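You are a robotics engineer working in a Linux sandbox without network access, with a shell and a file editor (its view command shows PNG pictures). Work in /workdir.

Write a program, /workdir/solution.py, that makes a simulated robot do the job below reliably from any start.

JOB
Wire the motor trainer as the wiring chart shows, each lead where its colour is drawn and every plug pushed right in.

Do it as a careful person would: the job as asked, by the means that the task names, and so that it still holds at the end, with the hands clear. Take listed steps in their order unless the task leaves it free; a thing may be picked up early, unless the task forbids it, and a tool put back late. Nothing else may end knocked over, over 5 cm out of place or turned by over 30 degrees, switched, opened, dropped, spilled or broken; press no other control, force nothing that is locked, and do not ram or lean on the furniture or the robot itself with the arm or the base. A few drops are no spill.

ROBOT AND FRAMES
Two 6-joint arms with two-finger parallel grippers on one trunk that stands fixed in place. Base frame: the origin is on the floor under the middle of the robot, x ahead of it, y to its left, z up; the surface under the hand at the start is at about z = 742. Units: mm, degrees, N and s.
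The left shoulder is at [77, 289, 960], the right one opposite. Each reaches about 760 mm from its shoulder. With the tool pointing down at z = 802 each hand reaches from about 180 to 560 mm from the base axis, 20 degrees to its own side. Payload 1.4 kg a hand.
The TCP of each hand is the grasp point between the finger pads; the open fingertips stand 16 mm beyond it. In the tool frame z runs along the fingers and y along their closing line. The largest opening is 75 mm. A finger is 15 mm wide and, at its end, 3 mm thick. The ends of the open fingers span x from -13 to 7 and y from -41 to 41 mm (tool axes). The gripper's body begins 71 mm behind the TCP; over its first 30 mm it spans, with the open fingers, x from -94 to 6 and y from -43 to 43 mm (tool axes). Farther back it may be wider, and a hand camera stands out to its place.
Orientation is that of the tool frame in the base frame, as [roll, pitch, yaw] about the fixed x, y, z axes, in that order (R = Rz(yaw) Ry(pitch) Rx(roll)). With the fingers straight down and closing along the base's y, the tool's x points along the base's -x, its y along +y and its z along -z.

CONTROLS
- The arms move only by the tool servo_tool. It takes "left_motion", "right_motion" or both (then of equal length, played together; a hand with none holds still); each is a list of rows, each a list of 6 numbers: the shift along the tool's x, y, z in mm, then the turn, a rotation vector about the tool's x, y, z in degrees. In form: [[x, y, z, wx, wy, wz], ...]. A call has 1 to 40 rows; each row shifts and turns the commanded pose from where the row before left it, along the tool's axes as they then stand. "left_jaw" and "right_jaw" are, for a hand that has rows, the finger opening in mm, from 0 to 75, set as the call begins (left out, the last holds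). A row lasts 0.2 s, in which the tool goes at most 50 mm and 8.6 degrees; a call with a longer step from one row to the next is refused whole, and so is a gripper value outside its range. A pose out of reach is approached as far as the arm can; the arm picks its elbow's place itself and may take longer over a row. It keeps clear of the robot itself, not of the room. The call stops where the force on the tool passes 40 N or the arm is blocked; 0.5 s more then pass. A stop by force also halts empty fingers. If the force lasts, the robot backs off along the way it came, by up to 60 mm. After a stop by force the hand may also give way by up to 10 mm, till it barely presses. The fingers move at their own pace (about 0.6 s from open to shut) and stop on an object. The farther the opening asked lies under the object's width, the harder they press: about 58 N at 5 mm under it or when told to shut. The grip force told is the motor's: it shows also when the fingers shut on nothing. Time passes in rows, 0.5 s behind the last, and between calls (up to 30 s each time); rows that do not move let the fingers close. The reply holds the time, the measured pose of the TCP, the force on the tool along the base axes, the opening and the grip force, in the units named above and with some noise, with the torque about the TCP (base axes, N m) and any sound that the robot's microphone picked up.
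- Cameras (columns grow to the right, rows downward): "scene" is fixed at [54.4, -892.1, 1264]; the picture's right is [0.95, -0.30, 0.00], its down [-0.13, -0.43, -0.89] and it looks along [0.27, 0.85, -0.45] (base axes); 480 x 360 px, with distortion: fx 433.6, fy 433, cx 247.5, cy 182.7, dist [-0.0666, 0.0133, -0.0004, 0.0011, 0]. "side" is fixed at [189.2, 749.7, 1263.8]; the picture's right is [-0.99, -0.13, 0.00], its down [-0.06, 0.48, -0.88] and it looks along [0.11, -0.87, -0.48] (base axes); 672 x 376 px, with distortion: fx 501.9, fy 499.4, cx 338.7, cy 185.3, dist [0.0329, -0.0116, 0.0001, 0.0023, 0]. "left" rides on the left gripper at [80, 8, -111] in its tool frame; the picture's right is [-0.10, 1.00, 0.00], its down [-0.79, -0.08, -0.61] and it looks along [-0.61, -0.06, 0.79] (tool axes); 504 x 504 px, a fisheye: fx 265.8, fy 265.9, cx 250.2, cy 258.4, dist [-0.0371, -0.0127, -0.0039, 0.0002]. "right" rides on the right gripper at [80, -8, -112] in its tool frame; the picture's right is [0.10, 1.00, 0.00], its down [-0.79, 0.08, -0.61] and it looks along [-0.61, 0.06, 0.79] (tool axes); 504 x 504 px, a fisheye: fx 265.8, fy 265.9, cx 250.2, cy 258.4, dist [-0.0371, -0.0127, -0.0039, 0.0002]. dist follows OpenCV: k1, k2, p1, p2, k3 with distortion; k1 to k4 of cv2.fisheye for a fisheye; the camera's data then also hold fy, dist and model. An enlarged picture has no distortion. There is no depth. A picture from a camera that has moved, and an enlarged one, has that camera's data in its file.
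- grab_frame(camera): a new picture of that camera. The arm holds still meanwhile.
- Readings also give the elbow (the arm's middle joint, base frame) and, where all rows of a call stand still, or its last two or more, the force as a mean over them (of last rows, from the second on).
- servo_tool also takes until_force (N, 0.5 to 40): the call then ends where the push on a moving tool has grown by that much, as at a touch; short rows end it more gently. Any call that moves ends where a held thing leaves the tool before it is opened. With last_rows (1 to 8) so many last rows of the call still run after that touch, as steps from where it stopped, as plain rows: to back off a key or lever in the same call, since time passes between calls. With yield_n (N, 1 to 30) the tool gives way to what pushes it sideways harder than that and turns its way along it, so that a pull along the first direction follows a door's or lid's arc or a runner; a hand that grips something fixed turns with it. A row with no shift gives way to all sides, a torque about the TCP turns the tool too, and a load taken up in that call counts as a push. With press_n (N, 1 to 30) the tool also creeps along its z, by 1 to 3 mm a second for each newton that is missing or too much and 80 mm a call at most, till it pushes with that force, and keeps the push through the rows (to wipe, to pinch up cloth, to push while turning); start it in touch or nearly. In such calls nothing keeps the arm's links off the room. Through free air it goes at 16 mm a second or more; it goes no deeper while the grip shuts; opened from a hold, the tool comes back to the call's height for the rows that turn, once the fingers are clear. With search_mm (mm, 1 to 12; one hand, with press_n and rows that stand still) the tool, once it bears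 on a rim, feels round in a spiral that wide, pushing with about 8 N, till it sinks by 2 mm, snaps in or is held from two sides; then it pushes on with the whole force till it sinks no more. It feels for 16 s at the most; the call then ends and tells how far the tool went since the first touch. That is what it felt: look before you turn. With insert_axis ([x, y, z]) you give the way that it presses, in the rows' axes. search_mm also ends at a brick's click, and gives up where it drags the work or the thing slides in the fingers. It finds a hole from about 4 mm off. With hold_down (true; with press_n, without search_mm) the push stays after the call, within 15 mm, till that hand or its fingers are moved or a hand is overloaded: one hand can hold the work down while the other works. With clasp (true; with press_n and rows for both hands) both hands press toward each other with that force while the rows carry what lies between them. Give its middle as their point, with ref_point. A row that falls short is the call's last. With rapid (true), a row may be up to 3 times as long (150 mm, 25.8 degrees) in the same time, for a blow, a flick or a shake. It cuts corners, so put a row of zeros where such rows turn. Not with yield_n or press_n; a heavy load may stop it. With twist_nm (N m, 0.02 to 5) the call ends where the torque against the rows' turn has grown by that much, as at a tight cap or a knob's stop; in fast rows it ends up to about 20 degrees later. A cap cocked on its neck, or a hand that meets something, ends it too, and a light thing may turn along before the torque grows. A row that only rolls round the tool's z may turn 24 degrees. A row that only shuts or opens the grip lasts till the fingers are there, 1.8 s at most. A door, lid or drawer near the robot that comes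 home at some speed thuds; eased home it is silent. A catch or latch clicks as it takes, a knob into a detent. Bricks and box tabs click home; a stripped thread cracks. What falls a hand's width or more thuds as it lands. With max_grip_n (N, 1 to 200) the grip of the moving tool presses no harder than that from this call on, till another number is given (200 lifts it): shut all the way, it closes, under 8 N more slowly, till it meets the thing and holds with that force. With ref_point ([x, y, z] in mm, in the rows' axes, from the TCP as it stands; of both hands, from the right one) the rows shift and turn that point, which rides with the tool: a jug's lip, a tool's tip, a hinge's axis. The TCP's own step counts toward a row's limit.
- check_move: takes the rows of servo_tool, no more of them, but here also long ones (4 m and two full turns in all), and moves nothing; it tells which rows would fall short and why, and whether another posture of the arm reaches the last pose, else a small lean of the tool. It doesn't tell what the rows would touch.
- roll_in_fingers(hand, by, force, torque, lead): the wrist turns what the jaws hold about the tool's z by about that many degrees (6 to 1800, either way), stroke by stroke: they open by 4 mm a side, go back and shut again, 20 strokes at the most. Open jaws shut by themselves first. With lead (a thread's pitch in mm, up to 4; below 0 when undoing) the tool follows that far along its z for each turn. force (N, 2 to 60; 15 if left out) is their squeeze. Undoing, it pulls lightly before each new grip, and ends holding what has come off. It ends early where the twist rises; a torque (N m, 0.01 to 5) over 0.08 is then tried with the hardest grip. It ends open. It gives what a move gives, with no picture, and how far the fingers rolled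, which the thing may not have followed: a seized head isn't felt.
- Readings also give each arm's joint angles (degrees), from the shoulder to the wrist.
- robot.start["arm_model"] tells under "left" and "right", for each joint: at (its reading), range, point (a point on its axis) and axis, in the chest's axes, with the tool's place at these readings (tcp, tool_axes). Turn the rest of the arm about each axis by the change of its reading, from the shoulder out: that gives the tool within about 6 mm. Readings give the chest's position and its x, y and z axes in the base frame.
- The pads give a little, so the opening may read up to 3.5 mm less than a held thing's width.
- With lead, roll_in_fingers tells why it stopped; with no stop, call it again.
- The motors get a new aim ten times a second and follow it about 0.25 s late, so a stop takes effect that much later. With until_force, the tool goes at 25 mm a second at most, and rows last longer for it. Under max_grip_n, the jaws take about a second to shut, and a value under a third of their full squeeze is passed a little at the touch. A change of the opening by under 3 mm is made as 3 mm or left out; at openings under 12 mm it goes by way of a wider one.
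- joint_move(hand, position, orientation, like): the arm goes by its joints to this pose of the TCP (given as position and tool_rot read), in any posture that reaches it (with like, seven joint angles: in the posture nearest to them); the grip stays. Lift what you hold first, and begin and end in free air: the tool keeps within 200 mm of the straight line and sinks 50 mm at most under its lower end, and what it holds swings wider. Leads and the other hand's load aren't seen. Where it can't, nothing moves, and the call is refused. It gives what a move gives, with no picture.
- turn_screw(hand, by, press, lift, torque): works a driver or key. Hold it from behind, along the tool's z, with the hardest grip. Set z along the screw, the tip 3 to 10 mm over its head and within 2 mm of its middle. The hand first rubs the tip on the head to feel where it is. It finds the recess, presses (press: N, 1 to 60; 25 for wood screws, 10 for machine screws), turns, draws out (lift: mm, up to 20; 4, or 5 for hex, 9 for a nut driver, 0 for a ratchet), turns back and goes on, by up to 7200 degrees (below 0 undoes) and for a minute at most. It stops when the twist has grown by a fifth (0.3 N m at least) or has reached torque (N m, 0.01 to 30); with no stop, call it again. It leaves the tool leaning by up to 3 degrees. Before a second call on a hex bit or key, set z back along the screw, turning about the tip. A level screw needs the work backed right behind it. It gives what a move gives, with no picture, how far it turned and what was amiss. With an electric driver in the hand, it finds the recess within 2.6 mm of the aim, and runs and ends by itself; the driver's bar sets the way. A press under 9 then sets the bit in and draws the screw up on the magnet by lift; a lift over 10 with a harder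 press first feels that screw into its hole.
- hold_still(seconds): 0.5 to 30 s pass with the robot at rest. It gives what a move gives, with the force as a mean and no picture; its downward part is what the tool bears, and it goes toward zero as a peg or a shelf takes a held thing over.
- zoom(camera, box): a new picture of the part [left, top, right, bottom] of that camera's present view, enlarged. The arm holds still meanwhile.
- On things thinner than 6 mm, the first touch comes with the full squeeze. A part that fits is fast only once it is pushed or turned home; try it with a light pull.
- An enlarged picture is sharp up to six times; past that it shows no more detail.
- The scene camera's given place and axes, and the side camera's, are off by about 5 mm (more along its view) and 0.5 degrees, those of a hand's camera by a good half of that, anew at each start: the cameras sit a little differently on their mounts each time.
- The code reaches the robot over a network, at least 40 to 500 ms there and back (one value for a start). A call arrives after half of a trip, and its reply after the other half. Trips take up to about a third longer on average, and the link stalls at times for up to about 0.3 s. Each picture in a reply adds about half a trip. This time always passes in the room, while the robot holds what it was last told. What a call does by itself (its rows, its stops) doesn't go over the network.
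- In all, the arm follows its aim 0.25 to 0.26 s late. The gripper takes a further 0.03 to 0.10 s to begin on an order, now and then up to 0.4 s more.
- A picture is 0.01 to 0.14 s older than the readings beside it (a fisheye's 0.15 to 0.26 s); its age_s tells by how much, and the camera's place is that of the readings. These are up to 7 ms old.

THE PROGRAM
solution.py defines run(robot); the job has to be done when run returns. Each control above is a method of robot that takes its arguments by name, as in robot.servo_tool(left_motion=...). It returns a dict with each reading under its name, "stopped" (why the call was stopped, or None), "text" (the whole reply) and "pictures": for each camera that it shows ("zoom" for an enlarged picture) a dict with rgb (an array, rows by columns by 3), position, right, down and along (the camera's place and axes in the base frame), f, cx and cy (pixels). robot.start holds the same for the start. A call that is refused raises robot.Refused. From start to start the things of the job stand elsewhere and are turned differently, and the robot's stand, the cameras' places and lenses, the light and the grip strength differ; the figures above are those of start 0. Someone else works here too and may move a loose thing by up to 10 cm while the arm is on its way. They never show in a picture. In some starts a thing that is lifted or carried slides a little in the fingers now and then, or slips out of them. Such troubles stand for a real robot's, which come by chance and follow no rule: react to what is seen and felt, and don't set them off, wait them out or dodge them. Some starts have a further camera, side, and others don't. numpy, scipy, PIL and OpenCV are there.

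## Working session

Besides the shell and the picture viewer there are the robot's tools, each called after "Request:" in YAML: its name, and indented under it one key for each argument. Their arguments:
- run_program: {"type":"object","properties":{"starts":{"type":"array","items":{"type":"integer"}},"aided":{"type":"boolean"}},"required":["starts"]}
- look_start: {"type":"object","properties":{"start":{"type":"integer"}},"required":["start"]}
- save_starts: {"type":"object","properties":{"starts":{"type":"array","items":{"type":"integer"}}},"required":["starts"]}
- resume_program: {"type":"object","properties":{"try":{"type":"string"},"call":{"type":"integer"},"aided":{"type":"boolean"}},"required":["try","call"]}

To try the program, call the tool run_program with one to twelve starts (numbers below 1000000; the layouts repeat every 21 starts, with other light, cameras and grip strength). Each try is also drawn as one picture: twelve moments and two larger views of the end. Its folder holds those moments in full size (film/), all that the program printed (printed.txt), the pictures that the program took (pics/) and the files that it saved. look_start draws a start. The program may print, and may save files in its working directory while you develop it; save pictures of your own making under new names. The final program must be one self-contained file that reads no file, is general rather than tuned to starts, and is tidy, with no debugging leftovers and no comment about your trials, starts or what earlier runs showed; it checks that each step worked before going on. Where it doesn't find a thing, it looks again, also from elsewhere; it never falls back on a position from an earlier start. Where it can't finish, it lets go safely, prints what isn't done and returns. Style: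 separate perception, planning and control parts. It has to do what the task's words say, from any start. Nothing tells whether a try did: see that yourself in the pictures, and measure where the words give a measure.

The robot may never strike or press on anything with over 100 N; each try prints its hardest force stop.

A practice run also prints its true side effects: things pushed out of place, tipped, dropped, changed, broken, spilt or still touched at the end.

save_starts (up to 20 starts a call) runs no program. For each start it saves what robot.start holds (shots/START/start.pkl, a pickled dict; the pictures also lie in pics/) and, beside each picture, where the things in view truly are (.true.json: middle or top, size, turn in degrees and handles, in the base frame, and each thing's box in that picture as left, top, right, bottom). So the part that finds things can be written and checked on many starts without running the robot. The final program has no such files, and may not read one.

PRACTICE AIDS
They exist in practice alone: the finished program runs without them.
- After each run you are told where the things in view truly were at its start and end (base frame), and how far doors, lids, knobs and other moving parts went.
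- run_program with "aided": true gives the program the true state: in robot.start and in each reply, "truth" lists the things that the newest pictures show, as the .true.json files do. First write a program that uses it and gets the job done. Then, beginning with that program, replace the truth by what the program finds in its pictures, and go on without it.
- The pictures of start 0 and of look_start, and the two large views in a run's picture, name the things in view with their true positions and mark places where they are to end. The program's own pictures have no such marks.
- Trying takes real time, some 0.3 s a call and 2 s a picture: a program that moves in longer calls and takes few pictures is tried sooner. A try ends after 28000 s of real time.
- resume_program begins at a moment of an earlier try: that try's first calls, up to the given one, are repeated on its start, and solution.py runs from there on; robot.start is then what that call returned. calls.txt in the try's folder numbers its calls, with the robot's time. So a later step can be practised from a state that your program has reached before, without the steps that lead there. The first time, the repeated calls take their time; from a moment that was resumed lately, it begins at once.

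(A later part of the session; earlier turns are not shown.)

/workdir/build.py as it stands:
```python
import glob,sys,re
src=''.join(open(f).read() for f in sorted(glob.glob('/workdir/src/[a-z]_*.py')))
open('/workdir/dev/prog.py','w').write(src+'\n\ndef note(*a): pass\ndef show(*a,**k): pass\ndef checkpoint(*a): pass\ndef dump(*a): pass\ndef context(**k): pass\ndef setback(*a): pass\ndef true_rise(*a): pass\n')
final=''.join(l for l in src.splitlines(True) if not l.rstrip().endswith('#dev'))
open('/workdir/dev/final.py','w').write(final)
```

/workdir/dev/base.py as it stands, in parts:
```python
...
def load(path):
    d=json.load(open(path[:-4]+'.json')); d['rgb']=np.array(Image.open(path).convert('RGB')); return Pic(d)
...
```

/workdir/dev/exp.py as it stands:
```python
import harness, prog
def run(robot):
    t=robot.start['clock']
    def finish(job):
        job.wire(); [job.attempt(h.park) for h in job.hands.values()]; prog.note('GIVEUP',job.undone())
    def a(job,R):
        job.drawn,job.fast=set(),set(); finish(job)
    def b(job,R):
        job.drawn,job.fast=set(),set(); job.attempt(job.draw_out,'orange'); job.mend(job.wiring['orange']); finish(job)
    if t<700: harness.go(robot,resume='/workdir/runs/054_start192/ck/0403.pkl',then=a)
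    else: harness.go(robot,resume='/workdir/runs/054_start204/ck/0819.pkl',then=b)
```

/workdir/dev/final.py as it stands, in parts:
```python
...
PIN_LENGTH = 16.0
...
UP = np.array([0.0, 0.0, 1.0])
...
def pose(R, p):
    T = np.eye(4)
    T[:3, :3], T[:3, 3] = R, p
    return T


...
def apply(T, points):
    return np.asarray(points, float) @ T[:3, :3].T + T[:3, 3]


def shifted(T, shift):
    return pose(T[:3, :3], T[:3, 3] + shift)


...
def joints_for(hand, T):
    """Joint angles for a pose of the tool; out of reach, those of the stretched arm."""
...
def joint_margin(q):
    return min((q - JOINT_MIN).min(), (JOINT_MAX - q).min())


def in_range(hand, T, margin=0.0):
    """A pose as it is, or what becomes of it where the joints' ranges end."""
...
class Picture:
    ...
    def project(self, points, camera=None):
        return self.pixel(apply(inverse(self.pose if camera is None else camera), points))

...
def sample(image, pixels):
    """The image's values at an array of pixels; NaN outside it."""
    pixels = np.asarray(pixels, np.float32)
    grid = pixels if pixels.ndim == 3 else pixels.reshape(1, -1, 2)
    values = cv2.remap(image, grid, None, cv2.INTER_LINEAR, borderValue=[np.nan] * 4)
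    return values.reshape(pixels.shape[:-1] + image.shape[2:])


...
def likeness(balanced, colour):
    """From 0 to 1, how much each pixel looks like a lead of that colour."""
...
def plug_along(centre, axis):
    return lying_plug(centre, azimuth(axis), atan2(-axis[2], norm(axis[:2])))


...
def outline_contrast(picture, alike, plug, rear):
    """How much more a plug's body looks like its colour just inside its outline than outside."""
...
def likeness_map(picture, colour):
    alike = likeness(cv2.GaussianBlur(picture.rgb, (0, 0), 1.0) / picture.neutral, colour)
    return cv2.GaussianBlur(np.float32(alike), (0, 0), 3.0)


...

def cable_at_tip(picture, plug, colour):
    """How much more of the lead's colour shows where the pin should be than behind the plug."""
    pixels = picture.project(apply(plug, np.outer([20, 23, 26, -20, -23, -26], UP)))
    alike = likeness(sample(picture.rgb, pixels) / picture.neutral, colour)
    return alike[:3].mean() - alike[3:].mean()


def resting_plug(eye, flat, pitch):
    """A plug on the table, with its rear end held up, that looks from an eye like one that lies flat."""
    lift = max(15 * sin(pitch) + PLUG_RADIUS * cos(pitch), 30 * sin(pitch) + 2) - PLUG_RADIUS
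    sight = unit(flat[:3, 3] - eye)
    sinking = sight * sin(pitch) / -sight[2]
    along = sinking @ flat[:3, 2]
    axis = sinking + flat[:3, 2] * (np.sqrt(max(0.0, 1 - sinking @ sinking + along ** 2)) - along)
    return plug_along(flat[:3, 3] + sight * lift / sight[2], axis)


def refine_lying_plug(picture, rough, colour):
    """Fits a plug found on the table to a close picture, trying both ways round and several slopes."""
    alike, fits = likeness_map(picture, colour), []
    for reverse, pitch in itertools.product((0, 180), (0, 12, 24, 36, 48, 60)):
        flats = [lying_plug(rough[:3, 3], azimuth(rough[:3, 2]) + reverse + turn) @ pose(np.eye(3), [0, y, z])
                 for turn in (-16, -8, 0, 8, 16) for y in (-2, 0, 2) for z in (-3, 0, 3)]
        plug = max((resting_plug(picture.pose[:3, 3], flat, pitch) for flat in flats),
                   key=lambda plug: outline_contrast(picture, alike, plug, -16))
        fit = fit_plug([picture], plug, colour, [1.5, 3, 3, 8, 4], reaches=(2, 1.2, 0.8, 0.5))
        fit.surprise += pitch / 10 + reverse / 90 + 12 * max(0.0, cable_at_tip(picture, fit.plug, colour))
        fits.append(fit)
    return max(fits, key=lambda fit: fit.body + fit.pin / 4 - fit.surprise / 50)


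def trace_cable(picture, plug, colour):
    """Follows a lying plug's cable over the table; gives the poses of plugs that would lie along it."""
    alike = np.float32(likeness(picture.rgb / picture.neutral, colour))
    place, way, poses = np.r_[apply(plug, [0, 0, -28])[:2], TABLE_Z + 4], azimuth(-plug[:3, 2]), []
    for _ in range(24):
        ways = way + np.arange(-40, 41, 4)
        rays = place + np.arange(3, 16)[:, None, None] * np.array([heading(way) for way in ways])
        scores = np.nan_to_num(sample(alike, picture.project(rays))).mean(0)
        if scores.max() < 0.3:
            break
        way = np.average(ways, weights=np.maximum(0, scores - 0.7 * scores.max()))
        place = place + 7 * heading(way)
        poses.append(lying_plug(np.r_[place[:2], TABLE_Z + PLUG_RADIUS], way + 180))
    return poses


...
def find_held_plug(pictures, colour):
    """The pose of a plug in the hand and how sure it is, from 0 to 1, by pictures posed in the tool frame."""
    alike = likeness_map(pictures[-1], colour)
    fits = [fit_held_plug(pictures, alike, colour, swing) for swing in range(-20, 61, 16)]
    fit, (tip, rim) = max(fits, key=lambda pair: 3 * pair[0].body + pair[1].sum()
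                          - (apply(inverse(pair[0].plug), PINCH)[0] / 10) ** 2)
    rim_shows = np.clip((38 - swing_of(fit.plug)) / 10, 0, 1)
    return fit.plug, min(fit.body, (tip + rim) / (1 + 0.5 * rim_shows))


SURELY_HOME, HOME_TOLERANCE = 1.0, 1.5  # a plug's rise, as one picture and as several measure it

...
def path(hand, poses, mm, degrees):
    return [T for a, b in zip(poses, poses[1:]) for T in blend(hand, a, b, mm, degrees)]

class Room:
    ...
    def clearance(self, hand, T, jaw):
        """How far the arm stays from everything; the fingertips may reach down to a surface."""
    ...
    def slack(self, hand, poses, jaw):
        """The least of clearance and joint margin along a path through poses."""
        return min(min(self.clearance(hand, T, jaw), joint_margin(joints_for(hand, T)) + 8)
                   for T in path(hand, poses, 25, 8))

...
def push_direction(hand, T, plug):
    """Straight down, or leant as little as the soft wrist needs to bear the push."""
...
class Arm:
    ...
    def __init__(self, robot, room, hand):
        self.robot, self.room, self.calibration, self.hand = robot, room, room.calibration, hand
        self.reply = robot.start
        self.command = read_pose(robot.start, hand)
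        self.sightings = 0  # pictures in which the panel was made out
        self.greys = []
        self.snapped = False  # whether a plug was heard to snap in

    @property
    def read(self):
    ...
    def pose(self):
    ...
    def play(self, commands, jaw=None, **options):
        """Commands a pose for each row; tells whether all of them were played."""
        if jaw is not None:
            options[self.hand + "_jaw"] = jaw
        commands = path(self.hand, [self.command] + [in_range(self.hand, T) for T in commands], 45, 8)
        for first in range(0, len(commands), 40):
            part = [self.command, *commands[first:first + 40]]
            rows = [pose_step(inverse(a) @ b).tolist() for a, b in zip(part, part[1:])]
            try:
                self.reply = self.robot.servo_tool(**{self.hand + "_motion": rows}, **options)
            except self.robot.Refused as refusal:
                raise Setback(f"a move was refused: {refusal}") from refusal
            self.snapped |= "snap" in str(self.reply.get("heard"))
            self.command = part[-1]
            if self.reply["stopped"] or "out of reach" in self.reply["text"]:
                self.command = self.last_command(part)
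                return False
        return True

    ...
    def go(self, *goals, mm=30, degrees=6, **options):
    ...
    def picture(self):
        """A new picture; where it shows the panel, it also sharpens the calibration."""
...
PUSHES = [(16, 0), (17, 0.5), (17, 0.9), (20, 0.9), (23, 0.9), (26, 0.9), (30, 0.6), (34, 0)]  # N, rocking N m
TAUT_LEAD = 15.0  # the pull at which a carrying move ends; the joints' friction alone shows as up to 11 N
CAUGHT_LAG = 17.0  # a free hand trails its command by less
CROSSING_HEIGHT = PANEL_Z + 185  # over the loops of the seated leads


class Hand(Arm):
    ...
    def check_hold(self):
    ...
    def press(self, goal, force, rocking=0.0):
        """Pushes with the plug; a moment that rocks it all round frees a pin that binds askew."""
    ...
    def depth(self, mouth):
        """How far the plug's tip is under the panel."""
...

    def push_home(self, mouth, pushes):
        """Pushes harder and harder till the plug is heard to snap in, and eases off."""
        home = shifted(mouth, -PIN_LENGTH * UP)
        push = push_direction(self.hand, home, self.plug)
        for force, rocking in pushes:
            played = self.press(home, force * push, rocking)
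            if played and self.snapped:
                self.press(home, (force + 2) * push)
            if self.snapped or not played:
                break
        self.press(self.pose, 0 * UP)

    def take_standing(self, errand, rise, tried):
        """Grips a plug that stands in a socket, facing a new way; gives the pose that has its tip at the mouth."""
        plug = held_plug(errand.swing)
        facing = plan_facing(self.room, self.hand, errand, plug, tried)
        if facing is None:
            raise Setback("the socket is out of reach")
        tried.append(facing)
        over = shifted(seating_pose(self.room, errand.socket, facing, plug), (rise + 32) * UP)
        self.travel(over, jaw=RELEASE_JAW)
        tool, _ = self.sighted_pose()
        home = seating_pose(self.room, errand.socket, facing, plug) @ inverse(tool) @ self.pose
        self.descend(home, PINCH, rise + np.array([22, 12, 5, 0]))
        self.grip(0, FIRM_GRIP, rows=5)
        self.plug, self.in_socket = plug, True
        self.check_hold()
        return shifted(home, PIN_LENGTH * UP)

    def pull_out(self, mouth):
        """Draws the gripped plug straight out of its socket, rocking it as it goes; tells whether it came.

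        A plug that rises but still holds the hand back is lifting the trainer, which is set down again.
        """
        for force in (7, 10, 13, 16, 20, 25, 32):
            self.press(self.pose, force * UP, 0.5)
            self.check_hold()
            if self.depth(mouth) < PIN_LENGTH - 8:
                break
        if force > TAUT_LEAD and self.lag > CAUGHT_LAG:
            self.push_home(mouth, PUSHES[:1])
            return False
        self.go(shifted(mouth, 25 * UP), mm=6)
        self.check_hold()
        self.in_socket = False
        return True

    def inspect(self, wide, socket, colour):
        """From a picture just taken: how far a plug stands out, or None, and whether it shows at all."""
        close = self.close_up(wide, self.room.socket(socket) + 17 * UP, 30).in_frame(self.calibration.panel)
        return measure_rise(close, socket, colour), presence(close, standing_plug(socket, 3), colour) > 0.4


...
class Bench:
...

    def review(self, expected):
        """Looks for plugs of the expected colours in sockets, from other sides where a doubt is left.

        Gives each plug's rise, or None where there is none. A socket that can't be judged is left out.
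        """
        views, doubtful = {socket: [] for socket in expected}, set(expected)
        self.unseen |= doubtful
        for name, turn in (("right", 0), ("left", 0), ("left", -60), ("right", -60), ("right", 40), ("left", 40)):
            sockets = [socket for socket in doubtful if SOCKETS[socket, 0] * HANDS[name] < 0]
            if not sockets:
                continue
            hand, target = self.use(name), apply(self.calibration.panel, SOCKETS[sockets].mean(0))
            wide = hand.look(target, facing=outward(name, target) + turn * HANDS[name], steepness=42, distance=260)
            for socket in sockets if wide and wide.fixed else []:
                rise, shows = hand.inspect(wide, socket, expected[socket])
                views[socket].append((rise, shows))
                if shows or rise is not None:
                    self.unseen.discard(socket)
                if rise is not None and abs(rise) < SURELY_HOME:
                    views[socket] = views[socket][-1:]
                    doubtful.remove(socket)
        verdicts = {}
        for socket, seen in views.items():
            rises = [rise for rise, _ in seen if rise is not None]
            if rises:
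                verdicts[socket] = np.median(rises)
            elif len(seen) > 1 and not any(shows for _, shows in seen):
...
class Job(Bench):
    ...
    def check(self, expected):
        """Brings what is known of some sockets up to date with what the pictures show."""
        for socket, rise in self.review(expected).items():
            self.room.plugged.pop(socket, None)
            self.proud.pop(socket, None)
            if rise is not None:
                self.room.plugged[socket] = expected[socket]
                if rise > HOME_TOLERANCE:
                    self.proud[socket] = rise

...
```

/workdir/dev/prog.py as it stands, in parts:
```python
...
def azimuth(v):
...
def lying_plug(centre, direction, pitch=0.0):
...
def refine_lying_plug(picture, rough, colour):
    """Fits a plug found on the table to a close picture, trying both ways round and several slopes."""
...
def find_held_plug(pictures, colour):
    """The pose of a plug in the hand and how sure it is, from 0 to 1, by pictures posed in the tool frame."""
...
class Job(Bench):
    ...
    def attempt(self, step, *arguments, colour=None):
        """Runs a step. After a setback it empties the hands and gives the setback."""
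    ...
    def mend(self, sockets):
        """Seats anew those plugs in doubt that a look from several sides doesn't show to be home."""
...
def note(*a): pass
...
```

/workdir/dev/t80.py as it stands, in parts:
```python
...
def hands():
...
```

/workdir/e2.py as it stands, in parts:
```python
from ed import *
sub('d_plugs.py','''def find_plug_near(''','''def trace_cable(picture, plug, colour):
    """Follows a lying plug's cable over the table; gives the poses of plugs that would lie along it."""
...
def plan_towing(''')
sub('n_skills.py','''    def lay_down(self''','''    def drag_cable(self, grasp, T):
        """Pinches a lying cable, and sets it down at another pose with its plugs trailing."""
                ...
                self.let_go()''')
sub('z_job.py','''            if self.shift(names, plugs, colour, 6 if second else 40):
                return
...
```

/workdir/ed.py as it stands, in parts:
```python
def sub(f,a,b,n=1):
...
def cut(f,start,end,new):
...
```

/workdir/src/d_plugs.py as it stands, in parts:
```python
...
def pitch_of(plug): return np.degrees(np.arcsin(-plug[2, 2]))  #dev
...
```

```bash
cd /workdir; cp -r src keep/src059; cat > e1.py <<'EOF'
from ed import *
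sub('h_room.py','''        """The least of clearance and joint margin along a path through poses."""
        return min(min(self.clearance(hand, T, jaw), joint_margin(joints_for(hand, T)) + 8)
                   for T in path(hand, poses, 25, 8))''','''        """The least clearance along a path through poses; it counts as small where a joint's range ends."""
        return min(min(self.clearance(hand, in_range(hand, T), jaw),
                       np.interp(joint_margin(joints_for(hand, T)), [-40, -11, 0, 50], [-10, 1, 8, 58]))
                   for T in path(hand, poses, 25, 8))''')
sub('m_arm.py','''        self.snapped = False  # whether a plug was heard to snap in
''','''        self.snapped = False  # whether a plug was heard to snap in
        self.popped = False   # or to pop out
''')
sub('m_arm.py','''            self.snapped |= "snap" in str(self.reply.get("heard"))
''','''            self.snapped |= "snap" in str(self.reply.get("heard"))
            self.popped |= "pop" in str(self.reply.get("heard"))
''')
cut('n_skills.py','    def push_home(','    def take_standing(','''    def push_home(self, mouth, pushes):
        """Pushes harder and harder till the plug is heard to snap in, follows that up, and eases off."""
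        home = shifted(mouth, -PIN_LENGTH * UP)
        push = push_direction(self.hand, home, self.plug)
        note("    lean", push)  #dev
        for force, rocking in pushes:
            played = self.press(home, force * push, rocking)
            self.depth(mouth)  #dev
            if self.snapped or not played:
                break
        if not (self.snapped and played):
            self.press(self.pose, 0 * UP)  # the snap may come as late as this
        if self.snapped and played:
            self.press(home, (force + 2) * push)
            self.press(self.pose, 0 * UP)

''')
cut('n_skills.py','''        for force in (7, 10, 13, 16, 20, 25, 32):''','    def inspect(','''        self.popped = False
        for force in (7, 10, 13, 16, 20, 25, 32):
            self.press(self.pose, force * UP, 0.5)
            self.check_hold()
            risen = self.depth(mouth) < PIN_LENGTH - 8
            if self.popped or (risen and self.lag < CAUGHT_LAG):
                note("  pulled", force, self.lag)  #dev
                self.go(shifted(mouth, 25 * UP), mm=6)
                self.check_hold()
                self.in_socket = False
                return True
            if risen and force > TRAINER_EDGE_WEIGHT:
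                break
        note("  FAST", force, self.lag)  #dev
        self.push_home(mouth, PUSHES[:1])
        return False

''')
sub('n_skills.py','''CAUGHT_LAG = 17.0  # a free hand trails its command by less
''','''CAUGHT_LAG = 17.0  # a free hand trails its command by less
TRAINER_EDGE_WEIGHT = 17.0  # the pull at an outer socket that begins to lift the trainer
''')
sub('d_plugs.py','SURELY_HOME, HOME_TOLERANCE = 1.0, 1.5','SURELY_HOME, HOME_TOLERANCE = 1.0, 1.2')
cut('d_plugs.py','def cable_at_tip(','def resting_plug(','''def colour_toward(picture, plug, colour, end):
    """How much of the lead's colour shows just beyond a plug's body: toward its tip (1) or its cable (-1)."""
    spots = [[0, y, end * z] for y in (-0.7, 0, 0.7) for z in range(19, 28, 2)]
    return likeness(sample(picture.rgb, picture.project(apply(plug, spots))) / picture.neutral, colour).mean()


def reversal(picture, plug, colour):
    """From 0 to 1, how clearly the cable shows where the pin should be and not behind the plug."""
    return max(0.0, colour_toward(picture, plug, colour, 1) - colour_toward(picture, plug, colour, -1))


''')
sub('d_plugs.py','''    alike, fits = likeness_map(picture, colour), []
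    for reverse, pitch''','''    alike, fits = likeness_map(picture, colour), []
    fit_from = functools.partial(fit_plug, [picture], colour=colour, spread=[1.5, 3, 3, 8, 4],
                                 reaches=(2, 1.2, 0.8, 0.5))
    for reverse, pitch''')
cut('d_plugs.py','''        plug = max((resting_plug(picture.pose[:3, 3], flat, pitch) for flat in flats),''','def trace_cable(','''        fit = fit_from(max((resting_plug(picture.pose[:3, 3], flat, pitch) for flat in flats),
                           key=lambda plug: outline_contrast(picture, alike, plug, -16)))
        fit.surprise += pitch / 10 + reverse / 90 + 12 * reversal(picture, fit.plug, colour)
        fits.append(fit)
    note("    pitches", [(round(pitch_of(f.plug)), round(f.body, 2), round(f.pin, 2)) for f in fits])  #dev
    fit = max(fits, key=lambda fit: fit.body + fit.pin / 4 - fit.surprise / 50)
    if reversal(picture, fit.plug, colour) > 0.6:
        note("  FLIPPED")  #dev
        return fit_from(plug_along(fit.plug[:3, 3], -fit.plug[:3, 2]))
    return fit


''')
sub('d_plugs.py','''    return fit.plug, min(fit.body, (tip + rim) / (1 + 0.5 * rim_shows))''','''    pin_shows = colour_toward(pictures[-1], fit.plug, colour, 1) < 0.92
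    return fit.plug, pin_shows * min(fit.body, (tip + rim) / (1 + 0.5 * rim_shows))''')
sub('y_search.py','''    def review(self, expected):
        """Looks for plugs of the expected colours in sockets, from other sides where a doubt is left.
''','''    def review(self, expected, suspects):
        """Looks for plugs of the expected colours in sockets; at suspects, and in doubt, from several sides.
''')
sub('y_search.py','''                if rise is not None and abs(rise) < SURELY_HOME:''','''                if rise is not None and abs(rise) < SURELY_HOME and socket not in suspects:''')
sub('z_job.py','self.review(expected).items()','self.review(expected, set(self.proud)).items()')
EOF
PYTHONPATH=/workdir python3 e1.py && python3 build.py && python3 dev/lint.py dev/final.py; grep -n "def plug_along" -A2 src/d_plugs.py
```

```text
unused globals []
unused members []
unknown attrs {'jac', 'fun', 'x'}
long [] lines 2361
45:def plug_along(centre, axis):
46-    return lying_plug(centre, azimuth(axis), atan2(-axis[2], norm(axis[:2])))
47-
```

```bash
cd /workdir/dev; cat > t1.py <<'EOF'
import sys,pickle,glob; sys.path.insert(0,'/workdir'); sys.path.insert(0,'/workdir/dev')
import prog; from prog import *
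np.set_printoptions(precision=2,suppress=True)
p,plug=pickle.load(open('/workdir/runs/059_start212/fits/0405.pkl','rb')); p.rgb=np.float32(p.rgb)
prog.note=lambda *a: print(*a) if 'FLIP' in a[0] else None
for dx in (-0.4,0,0.4):
  for a in (97.5,105):
    f=refine_lying_plug(p,lying_plug(np.array([336+dx,-203+dx,748.]),a),'green'); print(f.plug[:3,3],round(azimuth(f.plug[:3,2])),round(f.body,2),round(f.pin,2))
for n in ('212/fits/d0428','212/fits/d0478','206/fits/d0727','212/fits/d0605','214/fits/d0622'):
    d=pickle.load(open('/workdir/runs/059_start%s_held.pkl'%n,'rb')); p=d['pic']; p.rgb=np.float32(p.rgb)
    plug,sure=find_held_plug([p],d['colour']); print(n,round(float(sure),2),colour_toward(p,plug,d['colour'],1))
EOF
python3 t1.py; cat ../stub_exp.py; cat exp.py
```

```text
[ 335.45 -202.73  749.73] 100 0.89 0.26
[ 335.45 -202.73  749.74] 100 0.88 0.25
[ 335.25 -203.09  751.26] 99 0.78 0.2
[ 335.46 -202.72  749.69] 101 0.88 0.26
[ 335.46 -202.72  749.68] 101 0.88 0.24
[ 335.46 -202.72  749.7 ] 100 0.88 0.26
212/fits/d0428 0.0 1.0
212/fits/d0478 0.0 1.0
206/fits/d0727 0.98 0.8
212/fits/d0605 0.97 0.6588811315494778
214/fits/d0622 1.0 0.6
import sys; sys.path.insert(0,'/workdir/dev')
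import exp
def run(robot):
    exp.run(robot)cat: exp.py: No such file or directory
```

```bash
cd /workdir; cat > dev/exp.py <<'EOF'
import harness, prog
from prog import *
def then(job,R):
    R.n=159
    for h in job.hands.values(): h.popped=False
    h=job.hands['left']; h.reply=R.start; h.command=h.read; h.plug=h.origin=None; h.in_socket=False
    job.room.plugged[4]='red'; job.proud[4]=3.0
    job.mend([4]); job.attempt(job.check,dict(job.room.plugged)); prog.note('GIVEUP',job.proud,job.room.plugged)
def run(robot): harness.go(robot,resume='/workdir/runs/059_start215/ck/0120.pkl',then=then)
EOF
cp stub_exp.py solution.py
```

```text
(no output)
```

Request:
resume_program:
  try: "059_start215"
  call: 159

```text
start 215: the program ran to its end; ended at 384 s after 76 calls; force stops 0; side effects: none; picture: runs/060_start215/film.png
truly, at the start (base frame, mm): red patch lead middle [413.0, 271.0, 745.0]; red plug middle [416.0, 174.0, 748.0], turned 15.0 degrees; red plug middle [456.0, 184.0, 748.0], turned 15.0 degrees; black patch lead middle [527.0, 280.0, 745.0]; black plug middle [507.0, 186.0, 748.0], turned 2.0 degrees; black plug middle [549.0, 186.0, 748.0], turned 176.0 degrees; yellow patch lead middle [699.0, 265.0, 745.0]; yellow plug middle [665.0, 174.0, 748.0], turned -6.0 degrees; yellow plug middle [706.0, 168.0, 748.0], turned -6.0 degrees; green patch lead middle [457.0, -347.0, 747.0]; green plug middle [422.0, -255.0, 748.0], turned -170.0 degrees; green plug middle [462.0, -252.0, 748.0], turned -173.0 degrees; blue patch lead middle [508.0, -361.0, 746.0]; blue plug middle [497.0, -266.0, 748.0], turned 176.0 degrees; blue plug middle [539.0, -269.0, 748.0], turned 173.0 degrees; orange patch lead middle [605.0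, -366.0, 745.0]
truly, at the end (base frame, mm): red patch lead middle [530.0, 11.0, 831.0]; red plug middle [531.0, 86.0, 803.0], turned 41.0 degrees; red plug middle [554.0, -8.0, 803.0], turned 21.0 degrees; black patch lead middle [527.0, 280.0, 745.0]; black plug middle [507.0, 186.0, 748.0], turned 0.0 degrees; black plug middle [549.0, 186.0, 748.0], turned 176.0 degrees; yellow patch lead middle [699.0, 265.0, 745.0]; yellow plug middle [665.0, 174.0, 748.0], turned -6.0 degrees; yellow plug middle [706.0, 168.0, 748.0], turned -6.0 degrees; green patch lead middle [457.0, -347.0, 747.0]; green plug middle [422.0, -255.0, 748.0], turned -170.0 degrees; green plug middle [462.0, -252.0, 748.0], turned -173.0 degrees; blue patch lead middle [508.0, -361.0, 746.0]; blue plug middle [497.0, -266.0, 748.0], turned 176.0 degrees; blue plug middle [539.0, -269.0, 748.0], turned 173.0 degrees; orange patch lead middle [605.0, -366.0, 745.0]
```

```bash
cd /workdir; cp dev/final.py solution.py; ./lg 060 | grep -vE "desc|scan|pitches|held |push" | cut -c1-150
```

```text
 161 mount [2.7 -3.2 1.7] [-0. -0.3 0. 0.3]
 162 rise 4 red 2.01 0.88 0.88
 165 rise 4 red 1.84 0.84 0.96
 168 rise 4 red 1.72 0.87 0.94
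 168 REVIEW {4: [(2.0101354761730015, True), (1.8436768123871339, True), (1.7192535667961018, True)]}
 168 REPIVOT
 176 tip [2.6 -0.4 -7. ] [7. -5.4 -7.8] [-0. -3. -0. -4. 1. -0.] None
 177 tip [2.5 -0.6 -6.5] [-2.6 3.1 -12.7] [-0. -4. -2. -5. 2. -0.] None
 178 tip [2.8 -0.9 -5.4] [-0.4 0.5 -14.5] [-0. -5. -3. -5. 2. -0.] None
 179 tip [3.8 -0.7 -1.9] [10.6 -8.5 -16.1] [-0. -6. -4. -6. 3. -0.] None
 180 HEARD pop
 180 tip [66.8 -27.2 140.5] [2.6 -1.6 0.6] [-0. 0. 1. -2. -1. 0.] pop
 180 pulled 20 -4.81
 181 tight route 0.91 9.0
 184 holds 30.61 for 32.0 facing 8.55 [-5.5 -0.4 -8.2] sure 1.0
 184 tight route 0.91 9.0
 187 holds 31.07 for 30.61 facing -1.45 [-5.5 -0.3 -8.2] sure 1.0
 187 == present red 4 t=322 {0: 'red'}
 189 line 0 [0.6 -0.5 0.6 0.1 -0. 0. ]
 198 tip [0.1 0.3 1.8] [-0.8 1.2 4.5] [-0. 3. -0. 2. -1. -0.] None
 199 MISSED [-2.2 2.3 2.8]
 203 line 0 [0.5 1.7 1.8 0. 0.1 -0.1]
 209 tip [-1.6 0.7 -4.1] [1.9 -1. 3.8] [-0. 2. -0. 2. -1. -0.] None
 210 tip [-2.5 0.7 -11.4] [-2.5 1.4 8.2] [-0. 5. 2. 4. -1. -0.] None
 210 lean [0.1 0. -1. ]
 211 tip [-2.6 2.3 -13.8] [0.2 -0.4 16.6] [-0. 7. 3. 4. -1. -0.] None
 212 tip [-2.9 2.6 -14.5] [-2.6 0.4 16. ] [-1. 7. 4. 4. -2. -0.] None
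 213 tip [-3.1 3.1 -15.1] [-3.9 1.4 14.7] [-1. 7. 3. 5. -2. 0.] None
 214 tip [-4.2 3.6 -16.9] [-3.5 0.1 17.4] [-1. 8. 3. 6. -2. 0.] None
 215 tip [-5.4 4.1 -20.3] [-1.6 -0.5 18.8] [-1. 9. 4. 7. -3. -0.] None
 216 tip [-7.4 5.3 -24.8] [-3.6 1.3 21.9] [-1. 10. 4. 7. -3. -0.] snap
 217 STOP left stopped in row 4 (left hand): the arm was blocked; the commanded pose is now the measured one [0.9 -1.1 2.5] [0. 0. 0. 0. 0. 0.]
 222 rise 4 red 0.08 0.9 0.85
 222 SEATED red 4 snap True rise 0.08 True []
 231 lag 6.7 970.32 977.0
 234 rise 0 red 0.11 0.93 0.96
 235 rise 4 red -0.5 0.9 0.93
 235 REVIEW {}
 235 GIVEUP {} {0: 'red', 4: 'red'}
 235 END real 223 cpu 7
```

```bash
cd /workdir; cmp dev/final.py solution.py && cp solution.py keep/final061.py; grep -c -E "note\(|#dev|dump\(|checkpoint" solution.py
```

```text
0
```

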